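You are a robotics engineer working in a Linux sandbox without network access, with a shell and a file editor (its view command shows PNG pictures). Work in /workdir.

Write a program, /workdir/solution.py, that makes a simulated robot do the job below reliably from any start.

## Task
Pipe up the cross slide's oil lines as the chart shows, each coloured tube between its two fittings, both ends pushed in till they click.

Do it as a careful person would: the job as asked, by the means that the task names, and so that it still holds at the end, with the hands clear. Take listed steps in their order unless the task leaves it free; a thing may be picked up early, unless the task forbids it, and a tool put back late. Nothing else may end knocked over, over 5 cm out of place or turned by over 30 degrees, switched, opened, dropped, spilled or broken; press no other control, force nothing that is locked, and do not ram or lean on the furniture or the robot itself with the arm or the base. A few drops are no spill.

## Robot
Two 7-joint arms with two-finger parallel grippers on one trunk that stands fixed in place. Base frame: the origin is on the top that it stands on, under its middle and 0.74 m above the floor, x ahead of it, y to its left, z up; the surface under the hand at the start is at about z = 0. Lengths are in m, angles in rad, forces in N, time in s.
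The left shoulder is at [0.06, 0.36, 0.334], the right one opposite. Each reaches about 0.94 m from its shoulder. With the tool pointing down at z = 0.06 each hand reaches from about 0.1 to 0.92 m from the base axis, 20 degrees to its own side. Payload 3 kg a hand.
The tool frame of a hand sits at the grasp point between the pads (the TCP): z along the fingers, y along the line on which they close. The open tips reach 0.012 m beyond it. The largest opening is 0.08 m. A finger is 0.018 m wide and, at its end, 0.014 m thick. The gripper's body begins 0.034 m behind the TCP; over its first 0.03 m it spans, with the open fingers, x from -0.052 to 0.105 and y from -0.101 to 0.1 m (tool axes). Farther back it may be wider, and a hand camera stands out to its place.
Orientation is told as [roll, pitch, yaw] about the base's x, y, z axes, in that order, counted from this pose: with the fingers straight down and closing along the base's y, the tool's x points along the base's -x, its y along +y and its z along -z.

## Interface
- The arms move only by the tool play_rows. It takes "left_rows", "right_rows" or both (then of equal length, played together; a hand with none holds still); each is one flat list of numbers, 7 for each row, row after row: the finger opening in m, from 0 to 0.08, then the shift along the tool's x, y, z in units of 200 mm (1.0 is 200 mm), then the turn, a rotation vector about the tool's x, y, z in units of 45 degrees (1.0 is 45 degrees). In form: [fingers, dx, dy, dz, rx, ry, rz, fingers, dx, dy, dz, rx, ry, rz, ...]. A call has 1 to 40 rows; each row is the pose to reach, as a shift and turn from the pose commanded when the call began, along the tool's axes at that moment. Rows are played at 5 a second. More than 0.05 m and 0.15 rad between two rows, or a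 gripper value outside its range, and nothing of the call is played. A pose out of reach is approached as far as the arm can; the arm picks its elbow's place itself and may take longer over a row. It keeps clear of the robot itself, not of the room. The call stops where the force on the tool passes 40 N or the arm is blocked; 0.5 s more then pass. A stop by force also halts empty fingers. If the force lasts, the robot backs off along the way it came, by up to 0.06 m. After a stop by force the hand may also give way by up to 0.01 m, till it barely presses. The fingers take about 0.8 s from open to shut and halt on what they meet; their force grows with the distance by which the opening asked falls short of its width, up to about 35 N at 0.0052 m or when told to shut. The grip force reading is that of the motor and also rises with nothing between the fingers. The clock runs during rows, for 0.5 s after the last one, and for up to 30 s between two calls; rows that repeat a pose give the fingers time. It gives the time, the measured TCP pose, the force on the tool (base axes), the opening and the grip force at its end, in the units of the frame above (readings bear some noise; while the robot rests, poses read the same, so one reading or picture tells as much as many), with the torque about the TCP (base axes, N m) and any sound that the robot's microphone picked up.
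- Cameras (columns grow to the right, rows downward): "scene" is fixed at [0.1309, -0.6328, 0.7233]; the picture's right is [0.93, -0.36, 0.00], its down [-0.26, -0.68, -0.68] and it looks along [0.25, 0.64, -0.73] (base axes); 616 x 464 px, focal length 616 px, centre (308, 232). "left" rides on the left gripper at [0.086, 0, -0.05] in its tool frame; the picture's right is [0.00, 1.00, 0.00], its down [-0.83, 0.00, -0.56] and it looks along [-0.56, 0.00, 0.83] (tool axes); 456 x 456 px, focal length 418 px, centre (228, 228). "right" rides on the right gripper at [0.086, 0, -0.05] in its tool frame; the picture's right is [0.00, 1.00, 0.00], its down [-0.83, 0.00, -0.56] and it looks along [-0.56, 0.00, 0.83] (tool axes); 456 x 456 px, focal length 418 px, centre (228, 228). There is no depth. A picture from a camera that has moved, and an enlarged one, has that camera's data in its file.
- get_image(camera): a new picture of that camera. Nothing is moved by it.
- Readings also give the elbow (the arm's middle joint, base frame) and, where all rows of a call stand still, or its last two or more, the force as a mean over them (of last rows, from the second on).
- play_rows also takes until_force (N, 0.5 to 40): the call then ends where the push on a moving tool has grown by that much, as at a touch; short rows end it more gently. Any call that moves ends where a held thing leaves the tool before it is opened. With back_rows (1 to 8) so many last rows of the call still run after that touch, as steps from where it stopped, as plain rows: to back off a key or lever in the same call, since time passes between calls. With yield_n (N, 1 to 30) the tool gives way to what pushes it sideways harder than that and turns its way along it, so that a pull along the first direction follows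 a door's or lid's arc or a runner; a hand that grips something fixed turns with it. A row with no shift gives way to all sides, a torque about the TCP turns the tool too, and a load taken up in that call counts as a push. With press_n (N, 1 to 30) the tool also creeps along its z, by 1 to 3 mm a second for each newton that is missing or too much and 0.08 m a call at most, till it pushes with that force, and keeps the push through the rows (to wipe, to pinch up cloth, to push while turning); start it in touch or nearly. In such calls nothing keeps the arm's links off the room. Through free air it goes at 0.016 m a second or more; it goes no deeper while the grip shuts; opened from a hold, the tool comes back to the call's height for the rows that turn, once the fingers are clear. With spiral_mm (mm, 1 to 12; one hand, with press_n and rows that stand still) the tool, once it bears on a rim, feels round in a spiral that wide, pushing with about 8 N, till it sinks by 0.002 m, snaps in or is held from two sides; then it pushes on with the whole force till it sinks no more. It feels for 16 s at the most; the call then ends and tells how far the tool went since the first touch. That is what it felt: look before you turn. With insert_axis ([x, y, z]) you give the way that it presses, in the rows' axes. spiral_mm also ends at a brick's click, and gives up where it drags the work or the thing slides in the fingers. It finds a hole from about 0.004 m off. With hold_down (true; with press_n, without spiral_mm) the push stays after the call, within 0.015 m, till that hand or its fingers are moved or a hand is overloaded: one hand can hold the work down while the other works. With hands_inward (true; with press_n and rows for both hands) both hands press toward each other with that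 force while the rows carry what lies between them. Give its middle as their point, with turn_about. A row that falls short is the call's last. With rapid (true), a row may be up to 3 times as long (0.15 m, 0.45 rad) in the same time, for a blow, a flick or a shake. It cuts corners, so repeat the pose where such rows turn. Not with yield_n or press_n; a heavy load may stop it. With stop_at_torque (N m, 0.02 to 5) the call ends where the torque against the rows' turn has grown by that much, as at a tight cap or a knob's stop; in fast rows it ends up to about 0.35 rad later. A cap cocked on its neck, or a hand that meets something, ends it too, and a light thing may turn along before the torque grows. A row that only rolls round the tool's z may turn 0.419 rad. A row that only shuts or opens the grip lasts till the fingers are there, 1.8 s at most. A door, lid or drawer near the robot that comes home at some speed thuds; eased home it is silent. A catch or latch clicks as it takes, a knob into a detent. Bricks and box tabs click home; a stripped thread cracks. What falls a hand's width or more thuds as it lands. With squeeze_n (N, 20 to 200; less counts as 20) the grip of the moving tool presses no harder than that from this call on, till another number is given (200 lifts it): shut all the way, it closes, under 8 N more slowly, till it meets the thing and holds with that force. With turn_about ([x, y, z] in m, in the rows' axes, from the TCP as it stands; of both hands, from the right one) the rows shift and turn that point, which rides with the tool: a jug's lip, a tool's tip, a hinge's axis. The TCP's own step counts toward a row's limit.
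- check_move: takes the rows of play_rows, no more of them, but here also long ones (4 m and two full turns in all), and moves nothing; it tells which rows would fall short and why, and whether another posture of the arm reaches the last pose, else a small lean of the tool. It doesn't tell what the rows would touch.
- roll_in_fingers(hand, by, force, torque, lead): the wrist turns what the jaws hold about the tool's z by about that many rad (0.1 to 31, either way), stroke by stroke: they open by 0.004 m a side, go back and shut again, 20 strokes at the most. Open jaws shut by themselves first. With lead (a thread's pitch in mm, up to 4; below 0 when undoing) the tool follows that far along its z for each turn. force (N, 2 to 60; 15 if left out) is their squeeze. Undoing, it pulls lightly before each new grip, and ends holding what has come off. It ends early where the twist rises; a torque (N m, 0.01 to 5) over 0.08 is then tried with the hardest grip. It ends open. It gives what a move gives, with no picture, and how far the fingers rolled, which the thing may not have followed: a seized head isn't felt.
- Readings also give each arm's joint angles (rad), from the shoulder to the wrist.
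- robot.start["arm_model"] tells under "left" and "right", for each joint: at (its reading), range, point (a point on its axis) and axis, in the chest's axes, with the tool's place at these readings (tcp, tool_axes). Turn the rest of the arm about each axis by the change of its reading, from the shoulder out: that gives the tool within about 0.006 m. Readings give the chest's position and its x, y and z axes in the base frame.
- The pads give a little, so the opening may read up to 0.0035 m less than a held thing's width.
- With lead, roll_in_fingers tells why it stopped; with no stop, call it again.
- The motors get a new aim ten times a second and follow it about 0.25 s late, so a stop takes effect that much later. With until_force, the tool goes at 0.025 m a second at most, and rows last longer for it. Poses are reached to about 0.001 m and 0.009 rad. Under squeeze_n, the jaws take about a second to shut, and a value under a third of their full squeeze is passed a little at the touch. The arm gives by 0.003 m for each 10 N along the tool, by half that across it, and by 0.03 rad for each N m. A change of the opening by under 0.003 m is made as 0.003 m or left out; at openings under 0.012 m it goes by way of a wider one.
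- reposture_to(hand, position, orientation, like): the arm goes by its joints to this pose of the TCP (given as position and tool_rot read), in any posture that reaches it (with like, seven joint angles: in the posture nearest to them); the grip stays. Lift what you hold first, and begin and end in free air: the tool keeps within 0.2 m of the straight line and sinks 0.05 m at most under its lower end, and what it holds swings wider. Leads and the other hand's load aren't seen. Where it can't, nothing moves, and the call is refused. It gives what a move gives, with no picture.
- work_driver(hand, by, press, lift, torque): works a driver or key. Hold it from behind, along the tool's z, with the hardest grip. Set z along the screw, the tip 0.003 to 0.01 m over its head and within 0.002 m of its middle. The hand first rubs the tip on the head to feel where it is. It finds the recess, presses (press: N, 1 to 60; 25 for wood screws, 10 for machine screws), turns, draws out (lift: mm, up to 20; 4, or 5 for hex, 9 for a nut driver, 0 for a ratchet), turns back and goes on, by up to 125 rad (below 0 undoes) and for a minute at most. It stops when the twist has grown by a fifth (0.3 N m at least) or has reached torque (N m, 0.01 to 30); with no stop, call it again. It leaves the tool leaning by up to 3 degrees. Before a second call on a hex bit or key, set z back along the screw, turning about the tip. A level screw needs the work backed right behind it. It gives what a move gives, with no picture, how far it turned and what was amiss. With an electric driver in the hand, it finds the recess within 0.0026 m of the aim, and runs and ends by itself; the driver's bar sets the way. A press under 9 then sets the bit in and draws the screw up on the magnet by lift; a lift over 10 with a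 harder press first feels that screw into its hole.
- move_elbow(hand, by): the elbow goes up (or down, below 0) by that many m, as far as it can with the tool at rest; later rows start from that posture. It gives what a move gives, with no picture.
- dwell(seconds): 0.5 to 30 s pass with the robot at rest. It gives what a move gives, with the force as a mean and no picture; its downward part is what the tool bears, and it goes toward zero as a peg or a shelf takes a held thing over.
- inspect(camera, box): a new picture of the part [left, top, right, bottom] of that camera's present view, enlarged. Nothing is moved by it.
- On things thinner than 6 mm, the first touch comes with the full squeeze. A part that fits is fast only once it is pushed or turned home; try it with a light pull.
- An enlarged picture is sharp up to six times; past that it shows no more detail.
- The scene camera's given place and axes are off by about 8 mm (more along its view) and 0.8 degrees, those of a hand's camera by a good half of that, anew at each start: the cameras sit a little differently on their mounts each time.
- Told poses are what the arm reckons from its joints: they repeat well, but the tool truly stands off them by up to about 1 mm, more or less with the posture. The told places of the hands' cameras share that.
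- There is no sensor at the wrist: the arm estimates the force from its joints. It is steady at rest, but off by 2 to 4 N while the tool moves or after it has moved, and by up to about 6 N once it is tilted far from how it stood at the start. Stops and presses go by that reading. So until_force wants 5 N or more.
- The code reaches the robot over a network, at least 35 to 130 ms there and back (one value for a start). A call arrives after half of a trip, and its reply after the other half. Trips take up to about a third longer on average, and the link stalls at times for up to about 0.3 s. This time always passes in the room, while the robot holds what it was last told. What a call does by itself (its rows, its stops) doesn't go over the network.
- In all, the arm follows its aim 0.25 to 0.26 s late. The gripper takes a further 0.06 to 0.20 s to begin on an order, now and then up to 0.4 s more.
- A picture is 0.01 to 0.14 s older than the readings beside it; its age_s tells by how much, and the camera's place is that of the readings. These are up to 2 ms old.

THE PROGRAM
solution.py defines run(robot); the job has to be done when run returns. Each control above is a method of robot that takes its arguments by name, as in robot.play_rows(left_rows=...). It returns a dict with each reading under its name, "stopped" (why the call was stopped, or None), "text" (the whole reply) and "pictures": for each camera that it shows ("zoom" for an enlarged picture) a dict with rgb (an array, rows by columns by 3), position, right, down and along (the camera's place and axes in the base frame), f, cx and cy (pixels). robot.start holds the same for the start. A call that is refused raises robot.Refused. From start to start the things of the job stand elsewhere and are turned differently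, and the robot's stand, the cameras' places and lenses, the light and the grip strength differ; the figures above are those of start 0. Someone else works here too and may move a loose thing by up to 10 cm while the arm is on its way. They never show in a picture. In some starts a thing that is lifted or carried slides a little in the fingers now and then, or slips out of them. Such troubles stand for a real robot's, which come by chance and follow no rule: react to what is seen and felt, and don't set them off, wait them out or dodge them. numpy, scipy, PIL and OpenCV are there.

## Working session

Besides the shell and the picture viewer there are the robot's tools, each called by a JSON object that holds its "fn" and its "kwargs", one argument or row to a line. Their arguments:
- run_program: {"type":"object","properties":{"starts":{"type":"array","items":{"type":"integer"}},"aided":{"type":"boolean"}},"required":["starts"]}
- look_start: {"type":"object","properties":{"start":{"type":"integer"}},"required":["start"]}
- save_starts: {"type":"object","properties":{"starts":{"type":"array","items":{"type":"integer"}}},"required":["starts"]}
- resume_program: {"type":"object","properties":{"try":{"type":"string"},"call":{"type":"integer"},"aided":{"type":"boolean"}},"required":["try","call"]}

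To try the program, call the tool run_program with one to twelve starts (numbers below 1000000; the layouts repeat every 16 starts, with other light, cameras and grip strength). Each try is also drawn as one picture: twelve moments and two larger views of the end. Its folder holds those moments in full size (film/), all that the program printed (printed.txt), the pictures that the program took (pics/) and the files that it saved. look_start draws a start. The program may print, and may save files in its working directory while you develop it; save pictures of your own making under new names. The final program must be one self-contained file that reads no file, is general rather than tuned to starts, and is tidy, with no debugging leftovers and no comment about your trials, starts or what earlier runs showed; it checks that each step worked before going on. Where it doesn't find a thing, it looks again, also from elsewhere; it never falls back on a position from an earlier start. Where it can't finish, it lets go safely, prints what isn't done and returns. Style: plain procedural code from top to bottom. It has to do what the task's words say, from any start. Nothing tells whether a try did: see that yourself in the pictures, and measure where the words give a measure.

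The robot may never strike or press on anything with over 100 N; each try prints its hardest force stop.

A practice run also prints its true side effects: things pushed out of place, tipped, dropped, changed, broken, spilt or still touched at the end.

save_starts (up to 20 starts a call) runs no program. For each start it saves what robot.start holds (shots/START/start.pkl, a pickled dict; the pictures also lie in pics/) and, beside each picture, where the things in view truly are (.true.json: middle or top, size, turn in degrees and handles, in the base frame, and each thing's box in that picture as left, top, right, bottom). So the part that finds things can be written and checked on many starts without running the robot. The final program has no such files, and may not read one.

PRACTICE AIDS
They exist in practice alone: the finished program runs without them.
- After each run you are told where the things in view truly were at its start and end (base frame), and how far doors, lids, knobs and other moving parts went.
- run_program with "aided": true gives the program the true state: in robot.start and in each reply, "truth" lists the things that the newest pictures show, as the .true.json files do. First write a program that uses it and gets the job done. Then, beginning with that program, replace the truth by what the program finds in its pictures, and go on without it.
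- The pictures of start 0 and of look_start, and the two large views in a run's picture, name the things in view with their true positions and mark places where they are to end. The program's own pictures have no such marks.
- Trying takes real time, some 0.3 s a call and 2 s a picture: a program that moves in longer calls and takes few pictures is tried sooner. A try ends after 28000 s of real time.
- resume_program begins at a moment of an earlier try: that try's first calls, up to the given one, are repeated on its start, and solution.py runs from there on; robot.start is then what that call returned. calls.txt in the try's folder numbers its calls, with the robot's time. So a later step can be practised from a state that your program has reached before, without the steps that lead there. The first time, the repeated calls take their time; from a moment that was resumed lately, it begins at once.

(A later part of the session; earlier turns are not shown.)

View /workdir/dev/m.png

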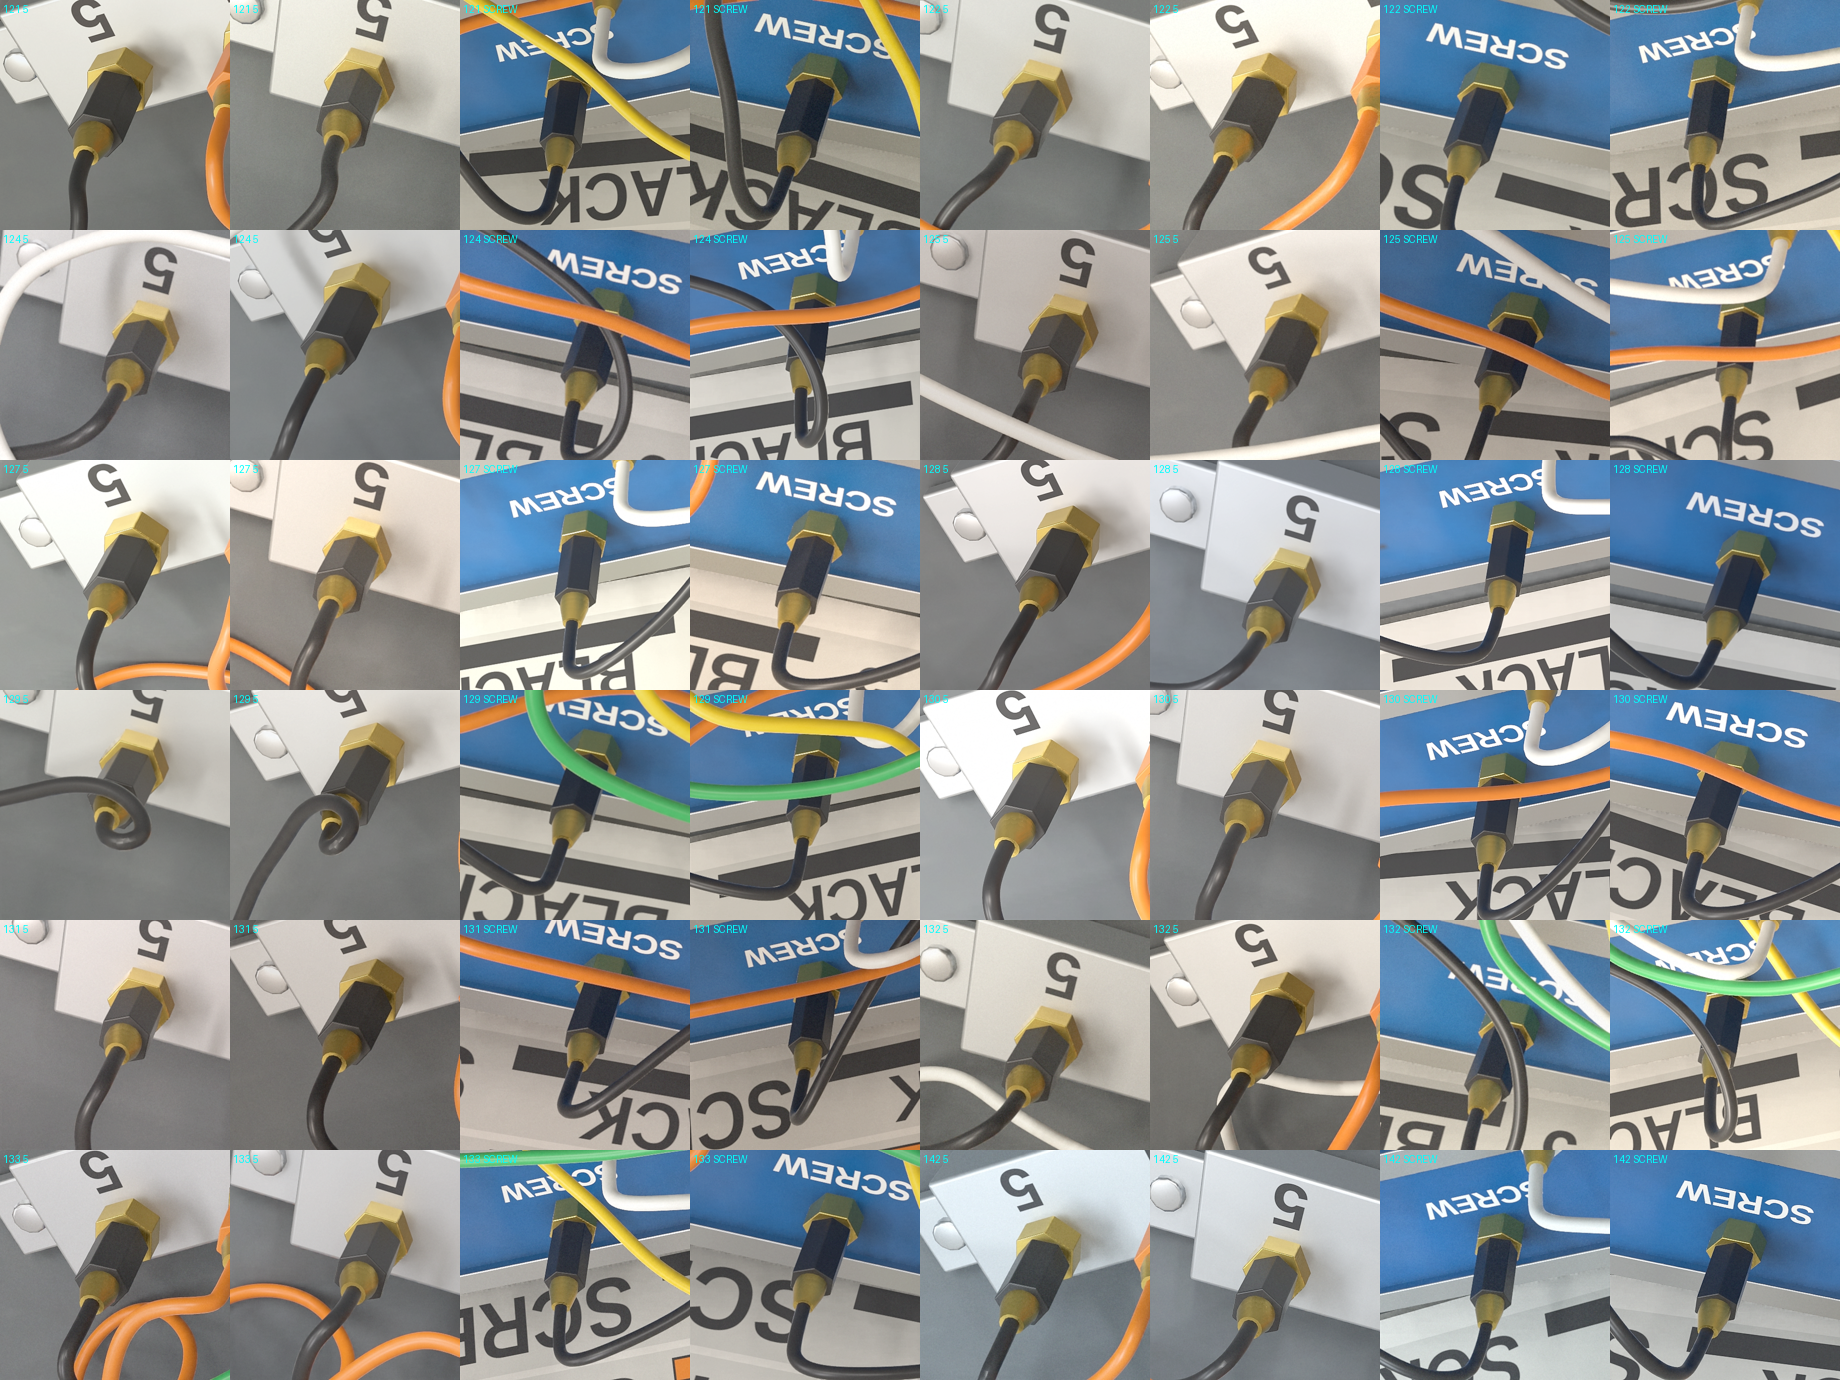

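{"fn": "run_program", "kwargs": {
  "starts": [134,135,136,137,138,139,140,141,143,144,150,151],
  "aided": false
}}

```text
start 134: the program ran to its end; ended at 1543 s after 674 calls; force stops 0; side effects: none; picture: runs/050_start134/film.png
truly, at the start (base frame, m): red oil tube middle [0.308, -0.135, 0.003]; red tube end middle [0.198, -0.122, 0.006], turned -79.0 degrees; red tube end middle [0.207, -0.171, 0.006], turned -79.0 degrees; yellow oil tube middle [0.432, 0.252, 0.003]; yellow tube end middle [0.347, 0.271, 0.006], turned -107.0 degrees; yellow tube end middle [0.324, 0.245, 0.006], turned -118.0 degrees; green oil tube middle [0.355, -0.359, 0.003]; green tube end middle [0.246, -0.367, 0.006], turned -73.0 degrees; green tube end middle [0.261, -0.415, 0.006], turned -73.0 degrees; white oil tube middle [0.371, 0.429, 0.003]; white tube end middle [0.281, 0.474, 0.006], turned -117.0 degrees; white tube end middle [0.259, 0.43, 0.006], turned -117.0 degrees; orange oil tube middle [0.543, 0.358, 0.003]; orange tube end middle [0.441, 0.397, 0.006], turned -98.0 degrees; orange tube end middle [0.434, 0.348, 0.006], turned -98.0 degrees; black oil tube middle [0.519, -0.174, 0.003]
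truly, at the end (base frame, m): red oil tube middle [0.341, 0.183, 0.053]; red tube end middle [0.427, 0.185, 0.05], turned -18.0 degrees; red tube end middle [0.319, 0.15, 0.044], turned -151.0 degrees; yellow oil tube middle [0.403, 0.075, 0.07]; yellow tube end middle [0.494, 0.037, 0.058], turned 180.0 degrees; yellow tube end middle [0.319, 0.11, 0.044], turned -57.0 degrees; green oil tube middle [0.387, 0.019, 0.068]; green tube end middle [0.431, 0.079, 0.058], turned 120.0 degrees; green tube end middle [0.319, 0.07, 0.044], turned -58.0 degrees; white oil tube middle [0.4, 0.063, 0.074]; white tube end middle [0.319, 0.029, 0.044], turned -123.0 degrees; white tube end middle [0.431, -0.005, 0.058], turned 1.0 degrees; orange oil tube middle [0.348, -0.106, 0.092]; orange tube end middle [0.431, -0.089, 0.058], turned 120.0 degrees; orange tube end middle [0.319, -0.01, 0.044], turned -123.0 degrees; black oil tube middle [0.427, -0.08, 0.071]
All six lines are piped up.

start 135: the program ran to its end; ended at 1191 s after 520 calls; force stops 0; side effects: none; picture: runs/050_start135/film.png
truly, at the start (base frame, m): red oil tube middle [0.318, -0.159, 0.003]; red tube end middle [0.228, -0.098, 0.006], turned -111.0 degrees; red tube end middle [0.21, -0.144, 0.006], turned -111.0 degrees; yellow oil tube middle [0.538, 0.347, 0.003]; yellow tube end middle [0.429, 0.342, 0.006], turned -74.0 degrees; yellow tube end middle [0.442, 0.294, 0.006], turned -74.0 degrees; green oil tube middle [0.422, -0.377, 0.003]; green tube end middle [0.346, -0.299, 0.006], turned -123.0 degrees; green tube end middle [0.319, -0.341, 0.006], turned -123.0 degrees; white oil tube middle [0.474, 0.482, 0.003]; white tube end middle [0.365, 0.483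, 0.006], turned -104.0 degrees; orange oil tube middle [0.289, 0.366, 0.003]; orange tube end middle [0.183, 0.338, 0.006], turned -62.0 degrees; orange tube end middle [0.207, 0.294, 0.006], turned -62.0 degrees; black oil tube middle [0.425, -0.126, 0.003]; black tube end middle [0.34, -0.058, 0.006], turned -115.0 degrees
truly, at the end (base frame, m): red oil tube middle [0.344, 0.234, 0.05]; red tube end middle [0.427, 0.235, 0.05], turned -19.0 degrees; red tube end middle [0.319, 0.201, 0.044], turned -120.0 degrees; yellow oil tube middle [0.43, 0.168, 0.097]; yellow tube end middle [0.319, 0.16, 0.044], turned -124.0 degrees; yellow tube end middle [0.494, 0.087, 0.058], turned -32.0 degrees; green oil tube middle [0.385, 0.182, 0.09]; green tube end middle [0.319, 0.12, 0.044], turned -122.0 degrees; green tube end middle [0.431, 0.129, 0.058], turned -1.0 degrees; white oil tube middle [0.404, 0.112, 0.065]; white tube end middle [0.319, 0.08, 0.044], turned -123.0 degrees; white tube end middle [0.431, 0.045, 0.058], turned -30.0 degrees; orange oil tube middle [0.361, -0.047, 0.05]; orange tube end middle [0.431, -0.039, 0.058], turned 122.0 degrees; orange tube end middle [0.319, 0.04, 0.044], turned -98.0 degrees; black oil tube middle [0.406, -0.052, 0.081]
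All six lines are piped up.

start 136: the program ran to its end; ended at 1126 s after 494 calls; force stops 0; side effects: none; picture: runs/050_start136/film.png
truly, at the start (base frame, m): red oil tube middle [0.334, -0.208, 0.003]; red tube end middle [0.236, -0.16, 0.006], turned -102.0 degrees; red tube end middle [0.226, -0.209, 0.006], turned -102.0 degrees; yellow oil tube middle [0.279, 0.208, 0.003]; yellow tube end middle [0.188, 0.14, 0.006], turned -81.0 degrees; green oil tube middle [0.435, -0.414, 0.003]; green tube end middle [0.352, -0.342, 0.006], turned -118.0 degrees; green tube end middle [0.329, -0.387, 0.006], turned -118.0 degrees; white oil tube middle [0.376, 0.445, 0.003]; white tube end middle [0.308, 0.53, 0.006], turned -129.0 degrees; white tube end middle [0.277, 0.491, 0.006], turned -129.0 degrees; orange oil tube middle [0.287, 0.355, 0.003]; black oil tube middle [0.3, 0.021, 0.03]; black tube end middle [0.229, -0.033, 0.006], turned -57.0 degrees; black tube end middle [0.256, -0.076, 0.006], turned -57.0 degrees; oil line chart middle [0.656, 0.008, 0.133], turned -93.0 degrees
truly, at the end (base frame, m): red oil tube middle [0.344, 0.185, 0.05]; red tube end middle [0.427, 0.185, 0.05], turned -18.0 degrees; red tube end middle [0.319, 0.15, 0.044], turned -121.0 degrees; yellow oil tube middle [0.401, 0.03, 0.069]; yellow tube end middle [0.493, 0.037, 0.058], turned 180.0 degrees; yellow tube end middle [0.319, 0.11, 0.044], turned -58.0 degrees; green oil tube middle [0.418, 0.098, 0.059]; green tube end middle [0.319, 0.07, 0.044], turned -123.0 degrees; green tube end middle [0.431, 0.078, 0.058], turned -91.0 degrees; white oil tube middle [0.401, 0.067, 0.09]; white tube end middle [0.319, 0.03, 0.044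], turned -123.0 degrees; white tube end middle [0.431, -0.005, 0.058], turned 0.0 degrees; orange oil tube middle [0.35, -0.106, 0.089]; orange tube end middle [0.431, -0.089, 0.058], turned 120.0 degrees; orange tube end middle [0.319, -0.01, 0.044], turned -122.0 degrees; black oil tube middle [0.405, -0.015, 0.089]
All six lines are piped up.

start 137: the program ran to its end; ended at 1816 s after 842 calls; force stops 1, the hardest at 40 N; side effects: none; picture: runs/050_start137/film.png
truly, at the start (base frame, m): red oil tube middle [0.325, -0.285, 0.003]; red tube end middle [0.22, -0.258, 0.006], turned -91.0 degrees; red tube end middle [0.219, -0.308, 0.006], turned -91.0 degrees; yellow oil tube middle [0.464, 0.252, 0.003]; yellow tube end middle [0.38, 0.321, 0.006], turned -116.0 degrees; yellow tube end middle [0.357, 0.276, 0.006], turned -116.0 degrees; green oil tube middle [0.437, -0.318, 0.003]; green tube end middle [0.33, -0.341, 0.006], turned -71.0 degrees; green tube end middle [0.35, -0.385, 0.006], turned -65.0 degrees; white oil tube middle [0.45, 0.469, 0.003]; white tube end middle [0.34, 0.47, 0.006], turned -77.0 degrees; white tube end middle [0.352, 0.421, 0.006], turned -77.0 degrees; orange oil tube middle [0.309, 0.315, 0.003]; orange tube end middle [0.214, 0.291, 0.006], turned -80.0 degrees; orange tube end middle [0.223, 0.241, 0.006], turned -80.0 degrees; black oil tube middle [0.415, -0.193, 0.003]
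truly, at the end (base frame, m): red oil tube middle [0.291, 0.187, 0.051]; red tube end middle [0.377, 0.185, 0.05], turned -19.0 degrees; red tube end middle [0.269, 0.149, 0.044], turned -152.0 degrees; yellow oil tube middle [0.348, 0.018, 0.072]; yellow tube end middle [0.444, 0.037, 0.058], turned -180.0 degrees; yellow tube end middle [0.269, 0.11, 0.044], turned -123.0 degrees; green oil tube middle [0.319, 0.129, 0.07]; green tube end middle [0.381, 0.079, 0.058], turned -1.0 degrees; green tube end middle [0.269, 0.07, 0.044], turned 26.0 degrees; white oil tube middle [0.36, 0.006, 0.068]; white tube end middle [0.269, 0.03, 0.044], turned -123.0 degrees; white tube end middle [0.381, -0.006, 0.058], turned 61.0 degrees; orange oil tube middle [0.357, -0.024, 0.063]; orange tube end middle [0.381, -0.089, 0.058], turned 0.0 degrees; orange tube end middle [0.269, -0.009, 0.044], turned 93.0 degrees; black oil tube middle [0.347, -0.102, 0.08]
All six lines are piped up.

start 138: the program ran to its end; ended at 1150 s after 496 calls; force stops 0; side effects: none; picture: runs/050_start138/film.png
truly, at the start (base frame, m): red oil tube middle [0.462, -0.258, 0.003]; red tube end middle [0.353, -0.249, 0.006], turned -81.0 degrees; yellow oil tube middle [0.427, 0.253, 0.003]; yellow tube end middle [0.367, 0.217, 0.006], turned -98.0 degrees; yellow tube end middle [0.361, 0.168, 0.006], turned -98.0 degrees; green oil tube middle [0.416, -0.326, 0.003]; white oil tube middle [0.354, 0.413, 0.003]; white tube end middle [0.245, 0.416, 0.006], turned -79.0 degrees; white tube end middle [0.255, 0.367, 0.006], turned -79.0 degrees; orange oil tube middle [0.481, 0.389, 0.003]; orange tube end middle [0.377, 0.423, 0.006], turned -95.0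 degrees; orange tube end middle [0.373, 0.373, 0.006], turned -95.0 degrees; black oil tube middle [0.409, -0.146, 0.003]; black tube end middle [0.295, -0.138, 0.006], turned -61.0 degrees; black tube end middle [0.319, -0.182, 0.006], turned -61.0 degrees; oil line chart middle [0.653, 0.014, 0.133], turned -95.0 degrees
truly, at the end (base frame, m): red oil tube middle [0.345, 0.186, 0.05]; red tube end middle [0.427, 0.185, 0.05], turned -19.0 degrees; red tube end middle [0.319, 0.15, 0.044], turned -120.0 degrees; yellow oil tube middle [0.381, 0.047, 0.06]; yellow tube end middle [0.32, 0.11, 0.044], turned -124.0 degrees; yellow tube end middle [0.494, 0.037, 0.058], turned 1.0 degrees; green oil tube middle [0.395, 0.024, 0.086]; green tube end middle [0.432, 0.079, 0.058], turned 120.0 degrees; green tube end middle [0.319, 0.07, 0.044], turned -57.0 degrees; white oil tube middle [0.401, 0.064, 0.07]; white tube end middle [0.319, 0.03, 0.044], turned -3.0 degrees; white tube end middle [0.431, -0.006, 0.058], turned 60.0 degrees; orange oil tube middle [0.35, -0.105, 0.089]; orange tube end middle [0.431, -0.089, 0.058], turned 149.0 degrees; orange tube end middle [0.319, -0.01, 0.044], turned -123.0 degrees; black oil tube middle [0.413, 0.0, 0.078]
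All six lines are piped up.

start 139: the program ran to its end; ended at 1227 s after 586 calls; force stops 0; side effects: none; picture: runs/050_start139/film.png
truly, at the start (base frame, m): red oil tube middle [0.51, -0.26, 0.003]; red tube end middle [0.435, -0.179, 0.006], turned -94.0 degrees; red tube end middle [0.431, -0.229, 0.006], turned -94.0 degrees; yellow oil tube middle [0.3, 0.183, 0.011]; yellow tube end middle [0.23, 0.264, 0.006], turned -126.0 degrees; yellow tube end middle [0.2, 0.224, 0.006], turned -126.0 degrees; green oil tube middle [0.454, -0.385, 0.003]; green tube end middle [0.366, -0.321, 0.006], turned -113.0 degrees; green tube end middle [0.346, -0.367, 0.006], turned -113.0 degrees; white oil tube middle [0.355, 0.398, 0.003]; white tube end middle [0.267, 0.463, 0.006], turned -114.0 degrees; white tube end middle [0.247, 0.417, 0.006], turned -114.0 degrees; orange oil tube middle [0.475, 0.285, 0.003]; orange tube end middle [0.373, 0.323, 0.006], turned -97.0 degrees; orange tube end middle [0.367, 0.273, 0.006], turned -97.0 degrees; black oil tube middle [0.308, -0.182, 0.003]
truly, at the end (base frame, m): red oil tube middle [0.351, 0.183, 0.051]; red tube end middle [0.319, 0.149, 0.044], turned 0.0 degrees; red tube end middle [0.427, 0.185, 0.05], turned -19.0 degrees; yellow oil tube middle [0.399, 0.024, 0.079]; yellow tube end middle [0.494, 0.037, 0.058], turned 151.0 degrees; yellow tube end middle [0.319, 0.11, 0.044], turned 151.0 degrees; green oil tube middle [0.378, 0.127, 0.093]; green tube end middle [0.319, 0.07, 0.044], turned -122.0 degrees; green tube end middle [0.431, 0.079, 0.058], turned 1.0 degrees; white oil tube middle [0.407, 0.005, 0.067]; white tube end middle [0.319, 0.03, 0.044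], turned -123.0 degrees; white tube end middle [0.431, -0.005, 0.058], turned 91.0 degrees; orange oil tube middle [0.414, -0.018, 0.065]; orange tube end middle [0.319, -0.01, 0.044], turned -123.0 degrees; orange tube end middle [0.431, -0.089, 0.058], turned 84.0 degrees; black oil tube middle [0.414, 0.0, 0.068]
All six lines are piped up.

start 140: the program ran to its end; ended at 1682 s after 725 calls; force stops 0; side effects: none; picture: runs/050_start140/film.png
truly, at the start (base frame, m): red oil tube middle [0.437, -0.232, 0.003]; red tube end middle [0.358, -0.156, 0.006], turned -120.0 degrees; red tube end middle [0.333, -0.2, 0.006], turned -120.0 degrees; yellow oil tube middle [0.386, 0.393, 0.003]; yellow tube end middle [0.277, 0.361, 0.006], turned -63.0 degrees; yellow tube end middle [0.31, 0.322, 0.006], turned -66.0 degrees; green oil tube middle [0.301, -0.257, 0.003]; white oil tube middle [0.294, 0.51, 0.003]; white tube end middle [0.208, 0.557, 0.006], turned -123.0 degrees; white tube end middle [0.18, 0.516, 0.006], turned -123.0 degrees; orange oil tube middle [0.4, 0.436, 0.004]; orange tube end middle [0.302, 0.48, 0.006], turned -102.0 degrees; orange tube end middle [0.292, 0.445, 0.006], turned -104.0 degrees; black oil tube middle [0.469, -0.084, 0.003]; black tube end middle [0.368, -0.043, 0.006], turned -99.0 degrees; black tube end middle [0.36, -0.092, 0.006], turned -99.0 degrees
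truly, at the end (base frame, m): red oil tube middle [0.337, 0.274, 0.055]; red tube end middle [0.427, 0.285, 0.05], turned -20.0 degrees; red tube end middle [0.319, 0.25, 0.044], turned -121.0 degrees; yellow oil tube middle [0.422, 0.218, 0.096]; yellow tube end middle [0.319, 0.21, 0.044], turned -2.0 degrees; yellow tube end middle [0.494, 0.137, 0.058], turned 60.0 degrees; green oil tube middle [0.366, 0.227, 0.109]; green tube end middle [0.319, 0.17, 0.044], turned 16.0 degrees; green tube end middle [0.431, 0.179, 0.058], turned 121.0 degrees; white oil tube middle [0.355, 0.077, 0.074]; white tube end middle [0.319, 0.13, 0.044], turned -122.0 degrees; white tube end middle [0.431, 0.095, 0.058], turned -120.0 degrees; orange oil tube middle [0.347, -0.005, 0.085]; orange tube end middle [0.431, 0.011, 0.058], turned 143.0 degrees; orange tube end middle [0.319, 0.09, 0.044], turned -123.0 degrees; black oil tube middle [0.414, 0.099, 0.07]
All six lines are piped up.

start 141: the program ran to its end; ended at 1300 s after 561 calls; force stops 0; side effects: none; picture: runs/050_start141/film.png
truly, at the start (base frame, m): red oil tube middle [0.458, -0.256, 0.004]; red tube end middle [0.35, -0.232, 0.006], turned -91.0 degrees; red tube end middle [0.355, -0.285, 0.006], turned -87.0 degrees; yellow oil tube middle [0.298, 0.284, 0.003]; yellow tube end middle [0.189, 0.288, 0.006], turned -79.0 degrees; yellow tube end middle [0.199, 0.239, 0.006], turned -79.0 degrees; green oil tube middle [0.407, -0.32, 0.003]; green tube end middle [0.304, -0.356, 0.006], turned -58.0 degrees; green tube end middle [0.331, -0.398, 0.006], turned -58.0 degrees; white oil tube middle [0.456, 0.497, 0.003]; white tube end middle [0.348, 0.491, 0.006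], turned -74.0 degrees; white tube end middle [0.362, 0.443, 0.006], turned -74.0 degrees; orange oil tube middle [0.307, 0.372, 0.003]; orange tube end middle [0.207, 0.415, 0.006], turned -100.0 degrees; orange tube end middle [0.198, 0.366, 0.006], turned -100.0 degrees; black oil tube middle [0.24, -0.146, 0.003]
truly, at the end (base frame, m): red oil tube middle [0.292, 0.178, 0.054]; red tube end middle [0.377, 0.185, 0.05], turned -19.0 degrees; red tube end middle [0.269, 0.149, 0.044], turned -123.0 degrees; yellow oil tube middle [0.378, 0.112, 0.068]; yellow tube end middle [0.269, 0.11, 0.044], turned -123.0 degrees; yellow tube end middle [0.444, 0.037, 0.058], turned 82.0 degrees; green oil tube middle [0.346, 0.03, 0.086]; green tube end middle [0.381, 0.079, 0.058], turned 94.0 degrees; green tube end middle [0.269, 0.07, 0.044], turned -56.0 degrees; white oil tube middle [0.35, 0.06, 0.069]; white tube end middle [0.269, 0.03, 0.044], turned -123.0 degrees; white tube end middle [0.381, -0.005, 0.058], turned 85.0 degrees; orange oil tube middle [0.377, -0.023, 0.066]; orange tube end middle [0.269, -0.01, 0.044], turned -122.0 degrees; orange tube end middle [0.381, -0.089, 0.058], turned -94.0 degrees; black oil tube middle [0.365, 0.0, 0.075]
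All six lines are piped up.

start 143: the program ran to its end; ended at 1240 s after 638 calls; force stops 1, the hardest at 40 N; side effects: none; picture: runs/050_start143/film.png
truly, at the start (base frame, m): red oil tube middle [0.305, -0.152, 0.004]; yellow oil tube middle [0.474, 0.363, 0.003]; yellow tube end middle [0.386, 0.426, 0.006], turned -115.0 degrees; yellow tube end middle [0.365, 0.381, 0.006], turned -115.0 degrees; green oil tube middle [0.327, -0.208, 0.004]; green tube end middle [0.221, -0.222, 0.006], turned -70.0 degrees; green tube end middle [0.233, -0.268, 0.006], turned -68.0 degrees; white oil tube middle [0.477, 0.515, 0.003]; white tube end middle [0.4, 0.592, 0.006], turned -122.0 degrees; white tube end middle [0.374, 0.549, 0.006], turned -122.0 degrees; orange oil tube middle [0.335, 0.317, 0.006]; orange tube end middle [0.252, 0.383, 0.006], turned -118.0 degrees; orange tube end middle [0.229, 0.338, 0.006], turned -118.0 degrees; black oil tube middle [0.465, -0.068, 0.003]; black tube end middle [0.356, -0.06, 0.006], turned -81.0 degrees; black tube end middle [0.364, -0.11, 0.006], turned -81.0 degrees
truly, at the end (base frame, m): red oil tube middle [0.355, 0.293, 0.047]; red tube end middle [0.427, 0.285, 0.05], turned -19.0 degrees; red tube end middle [0.318, 0.251, 0.044], turned -119.0 degrees; yellow oil tube middle [0.426, 0.214, 0.081]; yellow tube end middle [0.319, 0.21, 0.044], turned -122.0 degrees; yellow tube end middle [0.494, 0.137, 0.058], turned -60.0 degrees; green oil tube middle [0.368, 0.232, 0.091]; green tube end middle [0.431, 0.179, 0.058], turned -35.0 degrees; green tube end middle [0.319, 0.17, 0.044], turned 15.0 degrees; white oil tube middle [0.398, 0.166, 0.096]; white tube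 end middle [0.319, 0.13, 0.044], turned -122.0 degrees; white tube end middle [0.431, 0.095, 0.058], turned 60.0 degrees; orange oil tube middle [0.367, 0.014, 0.05]; orange tube end middle [0.431, 0.011, 0.058], turned 0.0 degrees; orange tube end middle [0.319, 0.09, 0.044], turned -123.0 degrees; black oil tube middle [0.415, 0.1, 0.069]
All six lines are piped up.

start 144: the program ran to its end; ended at 1245 s after 550 calls; force stops 0; side effects: none; picture: runs/050_start144/film.png
truly, at the start (base frame, m): red oil tube middle [0.247, -0.193, 0.005]; yellow oil tube middle [0.295, 0.268, 0.006]; yellow tube end middle [0.227, 0.252, 0.009], turned -110.0 degrees; yellow tube end middle [0.192, 0.226, 0.006], turned -122.0 degrees; green oil tube middle [0.353, -0.232, 0.003]; green tube end middle [0.244, -0.24, 0.006], turned -72.0 degrees; green tube end middle [0.259, -0.288, 0.006], turned -72.0 degrees; white oil tube middle [0.368, 0.597, 0.003]; white tube end middle [0.262, 0.57, 0.006], turned -63.0 degrees; white tube end middle [0.285, 0.526, 0.006], turned -63.0 degrees; orange oil tube middle [0.295, 0.324, 0.003]; orange tube end middle [0.196, 0.371, 0.006], turned -102.0 degrees; orange tube end middle [0.186, 0.322, 0.006], turned -102.0 degrees; black oil tube middle [0.25, -0.069, 0.003]; oil line chart middle [0.619, -0.024, 0.133], turned -89.0 degrees
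truly, at the end (base frame, m): red oil tube middle [0.332, 0.153, 0.072]; red tube end middle [0.377, 0.235, 0.05], turned -160.0 degrees; red tube end middle [0.269, 0.2, 0.044], turned -154.0 degrees; yellow oil tube middle [0.372, 0.147, 0.079]; yellow tube end middle [0.444, 0.087, 0.058], turned 180.0 degrees; yellow tube end middle [0.269, 0.16, 0.044], turned 89.0 degrees; green oil tube middle [0.332, 0.181, 0.075]; green tube end middle [0.269, 0.12, 0.044], turned -123.0 degrees; green tube end middle [0.381, 0.129, 0.058], turned 0.0 degrees; white oil tube middle [0.35, 0.117, 0.097]; white tube end middle [0.269, 0.08, 0.044], turned -122.0 degrees; white tube end middle [0.381, 0.045, 0.058], turned 1.0 degrees; orange oil tube middle [0.295, -0.052, 0.084]; orange tube end middle [0.269, 0.04, 0.044], turned 58.0 degrees; orange tube end middle [0.381, -0.039, 0.058], turned -60.0 degrees; black oil tube middle [0.363, -0.029, 0.068]
All six lines are piped up.

start 150: the program ran to its end; ended at 1398 s after 612 calls; force stops 0; side effects: none; picture: runs/050_start150/film.png
truly, at the start (base frame, m): red oil tube middle [0.308, -0.135, 0.003]; red tube end middle [0.198, -0.122, 0.006], turned -79.0 degrees; red tube end middle [0.207, -0.171, 0.006], turned -79.0 degrees; yellow oil tube middle [0.432, 0.252, 0.003]; yellow tube end middle [0.347, 0.271, 0.006], turned -107.0 degrees; yellow tube end middle [0.324, 0.245, 0.006], turned -118.0 degrees; green oil tube middle [0.355, -0.359, 0.003]; green tube end middle [0.246, -0.367, 0.006], turned -73.0 degrees; green tube end middle [0.261, -0.415, 0.006], turned -73.0 degrees; white oil tube middle [0.371, 0.429, 0.003]; white tube end middle [0.281, 0.474, 0.006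], turned -117.0 degrees; white tube end middle [0.259, 0.43, 0.006], turned -117.0 degrees; orange oil tube middle [0.543, 0.358, 0.003]; orange tube end middle [0.441, 0.397, 0.006], turned -98.0 degrees; orange tube end middle [0.434, 0.348, 0.006], turned -98.0 degrees; black oil tube middle [0.519, -0.174, 0.003]
truly, at the end (base frame, m): red oil tube middle [0.371, 0.201, 0.046]; red tube end middle [0.427, 0.185, 0.05], turned -18.0 degrees; red tube end middle [0.319, 0.15, 0.044], turned 13.0 degrees; yellow oil tube middle [0.424, 0.109, 0.089]; yellow tube end middle [0.494, 0.037, 0.058], turned -2.0 degrees; yellow tube end middle [0.319, 0.109, 0.045], turned -61.0 degrees; green oil tube middle [0.375, 0.03, 0.069]; green tube end middle [0.431, 0.079, 0.058], turned 59.0 degrees; green tube end middle [0.319, 0.07, 0.044], turned -57.0 degrees; white oil tube middle [0.399, 0.062, 0.072]; white tube end middle [0.319, 0.03, 0.044], turned -123.0 degrees; white tube end middle [0.431, -0.005, 0.058], turned 1.0 degrees; orange oil tube middle [0.348, -0.104, 0.077]; orange tube end middle [0.431, -0.089, 0.058], turned 120.0 degrees; orange tube end middle [0.319, -0.01, 0.044], turned -123.0 degrees; black oil tube middle [0.405, -0.099, 0.055]
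All six lines are piped up.

start 151: the program ran to its end; ended at 1229 s after 532 calls; force stops 0; side effects: none; picture: runs/050_start151/film.png
truly, at the start (base frame, m): red oil tube middle [0.318, -0.159, 0.003]; red tube end middle [0.228, -0.098, 0.006], turned -111.0 degrees; red tube end middle [0.21, -0.144, 0.006], turned -111.0 degrees; yellow oil tube middle [0.538, 0.347, 0.003]; yellow tube end middle [0.429, 0.342, 0.006], turned -74.0 degrees; yellow tube end middle [0.442, 0.294, 0.006], turned -74.0 degrees; green oil tube middle [0.422, -0.377, 0.003]; green tube end middle [0.346, -0.299, 0.006], turned -123.0 degrees; green tube end middle [0.319, -0.341, 0.006], turned -123.0 degrees; white oil tube middle [0.474, 0.482, 0.003]; white tube end middle [0.377, 0.532, 0.006], turned -104.0 degrees; white tube end middle [0.365, 0.483, 0.006], turned -104.0 degrees; orange oil tube middle [0.289, 0.366, 0.003]; orange tube end middle [0.183, 0.338, 0.006], turned -62.0 degrees; orange tube end middle [0.207, 0.294, 0.006], turned -62.0 degrees; black oil tube middle [0.425, -0.126, 0.003]
truly, at the end (base frame, m): red oil tube middle [0.347, 0.265, 0.055]; red tube end middle [0.427, 0.235, 0.05], turned -19.0 degrees; red tube end middle [0.319, 0.2, 0.044], turned 146.0 degrees; yellow oil tube middle [0.431, 0.168, 0.098]; yellow tube end middle [0.319, 0.16, 0.044], turned -124.0 degrees; yellow tube end middle [0.494, 0.087, 0.058], turned -36.0 degrees; green oil tube middle [0.387, 0.072, 0.073]; green tube end middle [0.319, 0.12, 0.044], turned -123.0 degrees; green tube end middle [0.431, 0.129, 0.058], turned -180.0 degrees; white oil tube middle [0.4, 0.115, 0.096]; white tube end middle [0.319, 0.08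, 0.044], turned -122.0 degrees; white tube end middle [0.431, 0.045, 0.058], turned -29.0 degrees; orange oil tube middle [0.36, -0.048, 0.052]; orange tube end middle [0.431, -0.039, 0.058], turned 120.0 degrees; orange tube end middle [0.319, 0.04, 0.044], turned -98.0 degrees; black oil tube middle [0.408, -0.052, 0.087]
All six lines are piped up.
```

```bash
cd /workdir/dev && cmp final.py /workdir/solution.py && echo same && python3 blk.py 050; wc -l /workdir/solution.py; grep -n -i "DBG\|open(\|truth\|pickle" /workdir/solution.py | head
```

```text
same
1294 /workdir/solution.py
```

View /workdir/dev/m.png

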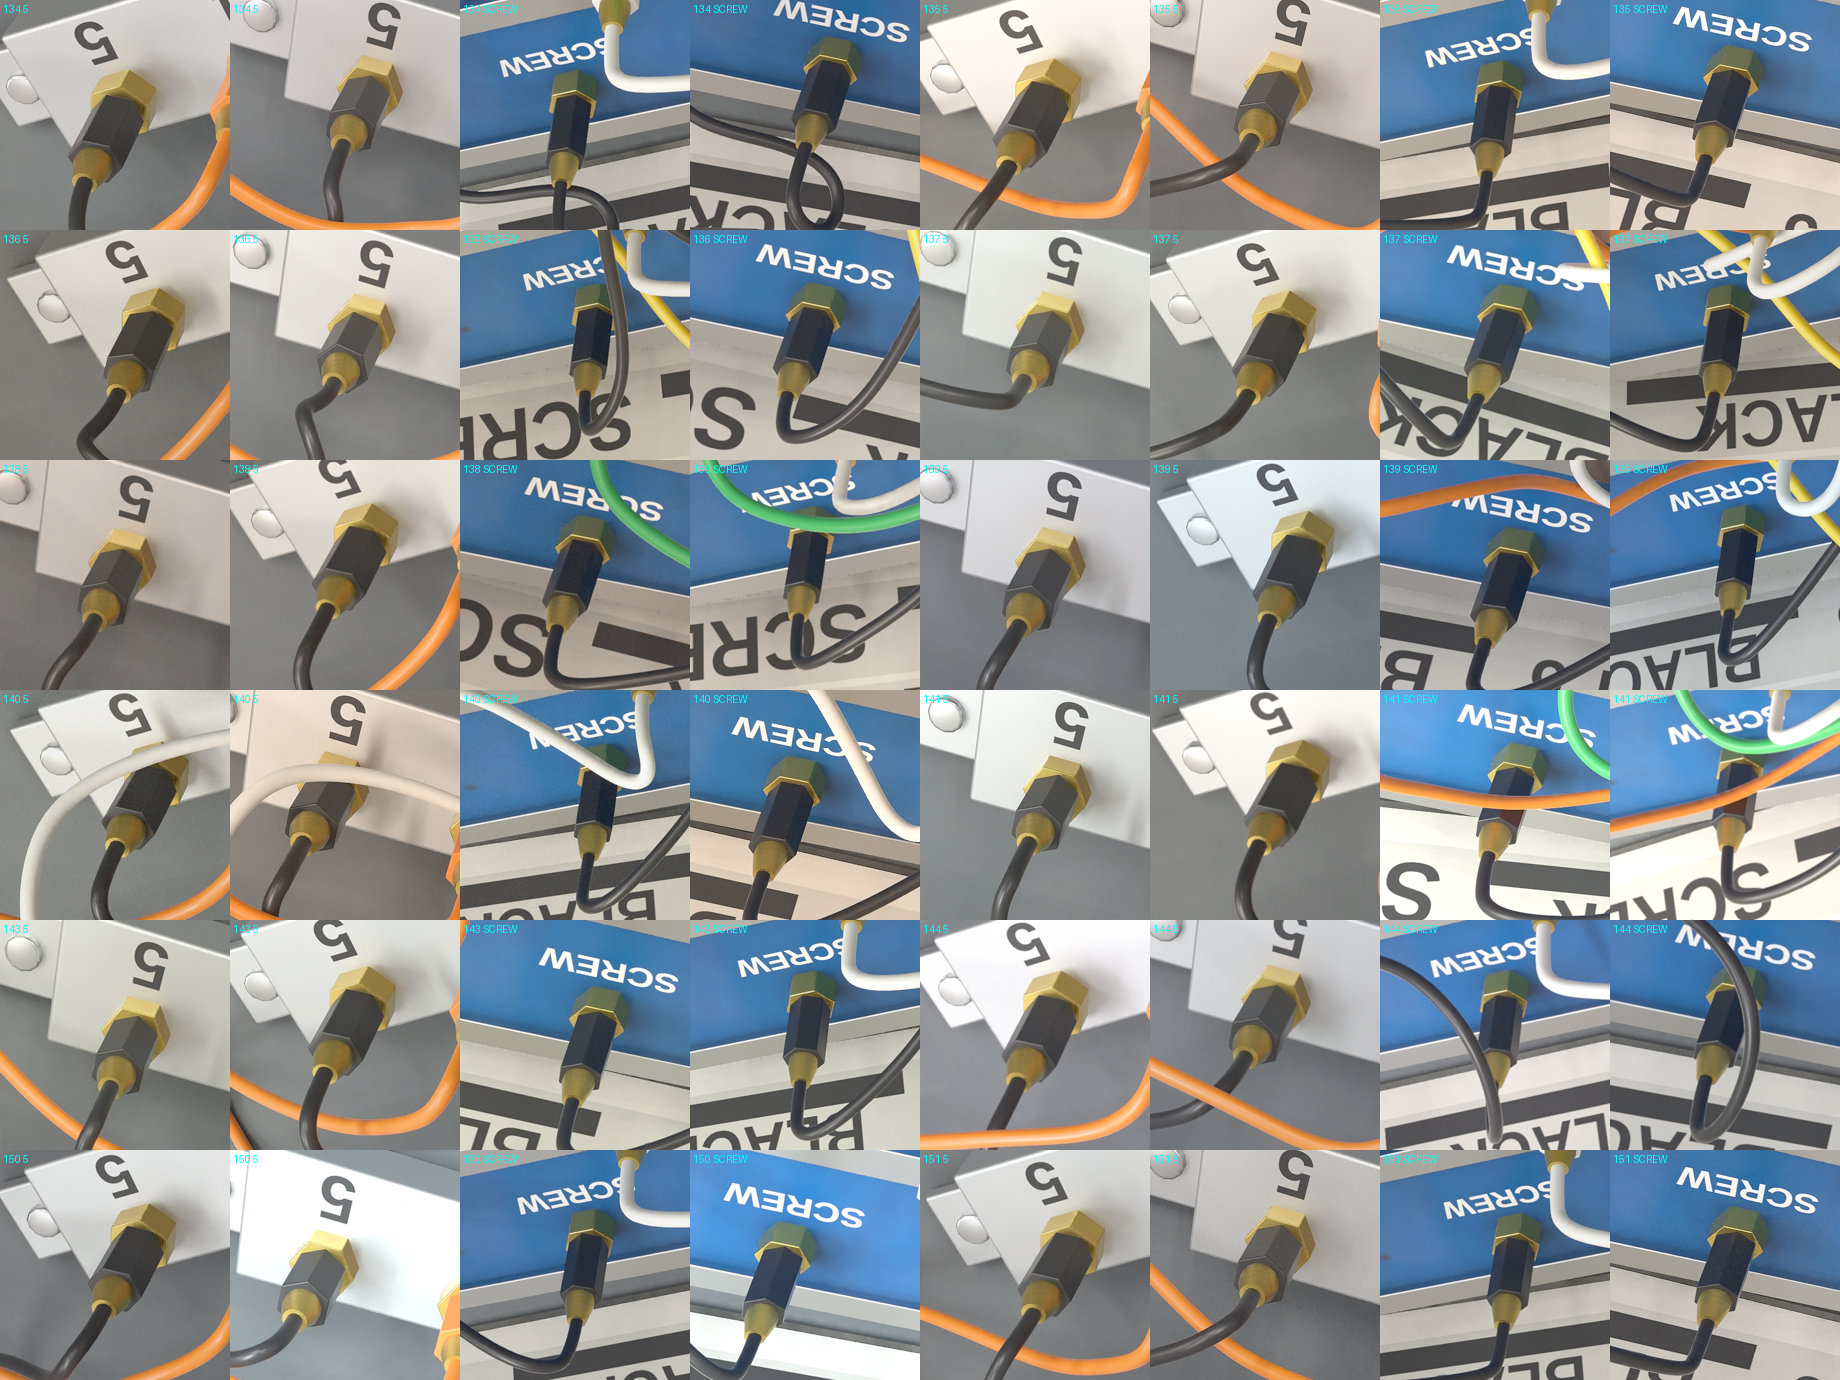

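```bash
cd /workdir/dev && cat blk.py; ls -la m.png; ls /workdir /workdir/* | head -120
```

```text
import sys,glob,json,re,numpy as np
from PIL import Image, ImageDraw
runs=sorted(glob.glob(f'/workdir/runs/{sys.argv[1]}_*'))
S=230; im=Image.new('RGB',(8*S,((len(runs)+1)//2)*S))
RIG={0:(.269,.10),1:(.319,.05),2:(.319,.15),3:(.319,.05),4:(.269,0),5:(.319,.05),6:(.319,.05),7:(.319,.10),8:(.319,.05),9:(.269,.05),10:(.319,.05),11:(.319,.05),12:(.319,.15),13:(.269,.05),14:(.319,.15),15:(.319,.15)}
for k,r in enumerate(runs):
    s=int(r.split('start')[-1]); x,y=RIG[s%16]
    z=sorted(glob.glob(r+'/pics/*_zoom.json'),key=lambda f:int(f.split('/')[-1].split('_')[0]))[-48:]
    for j,(name,top) in enumerate((('5',(x,y-.10,.044)),('SCREW',(x+.175,y-.097,.058)))):
        for i,v in enumerate((1,2)):
            best=None
            for f in z[12*v:12*v+12]:
                c=json.load(open(f)); d=np.array(top)-c['position']
                p=np.array([c['cx']+c['f']*d@c['right']/(d@c['along']),c['cy']+c['f']*d@c['down']/(d@c['along'])])
                e=np.linalg.norm(p-228)
                if best is None or e<best[0]: best=(e,f)
            p=Image.open(best[1][:-4]+'png').convert('RGB').resize((S,S))
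            p=p.point(lambda v:int(255*(v/255)**0.7))
            ImageDraw.Draw(p).text((3,3),f'{s} {name}',fill='cyan')
            im.paste(p,(((k%2)*4+2*j+i)*S,(k//2)*S))
im.save('m.png')
-rw-r--r-- 1 agent agent 3348954 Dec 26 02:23 m.png
/workdir/solution.py

/workdir:
dev
pics
runs
shots
solution.py
start0

/workdir/dev:
att.py
blk.py
build.sh
chart.py
data.py
e0.py
e1.py
e2.py
e3.py
e4.py
e5.py
e6.py
e7.py
ed.py
er.py
final.py
final_before.py
geo.py
kin.py
land.py
ld.py
lg.sh
lib0.py
m.png
mkres.py
mock.py
mont.py
o0.png
o1.png
old
p1.py
p10.py
p2.py
p3.py
p4.py
p5.py
p6.py
p7.py
p8.py
p9.py
part2.py
part3.py
r1.py
r2.py
r3.py
r4.py
r5.py
s2.py
scenes0.png
scenes1.png
scenes2.png
scenes3.png
seat.py
seat2.py
src.py
strip.py
t1.py
t10.py
t11.py
t12.py
t13.py
t14.py
t15.py
t16.py
t17.py
t18.py
t19.py
t2.py
t20.py
t21.py
t22.py
t23.py
t24.py
t25.py
t26.py
t27.py
t28.py
t29.py
t3.py
t30.py
t31.py
t32.py
t33.py
t34.py
t35.py
t36.py
t37.py
t38.py
t4.py
t5.py
t6.py
t7.py
t8.py
t9.py
tl.py
v.py
v2.py
v3.py
x0.py
x1.py

/workdir/pics:

/workdir/runs:
002_start5
003_start5
004_start5
005_start5
006_start5
```

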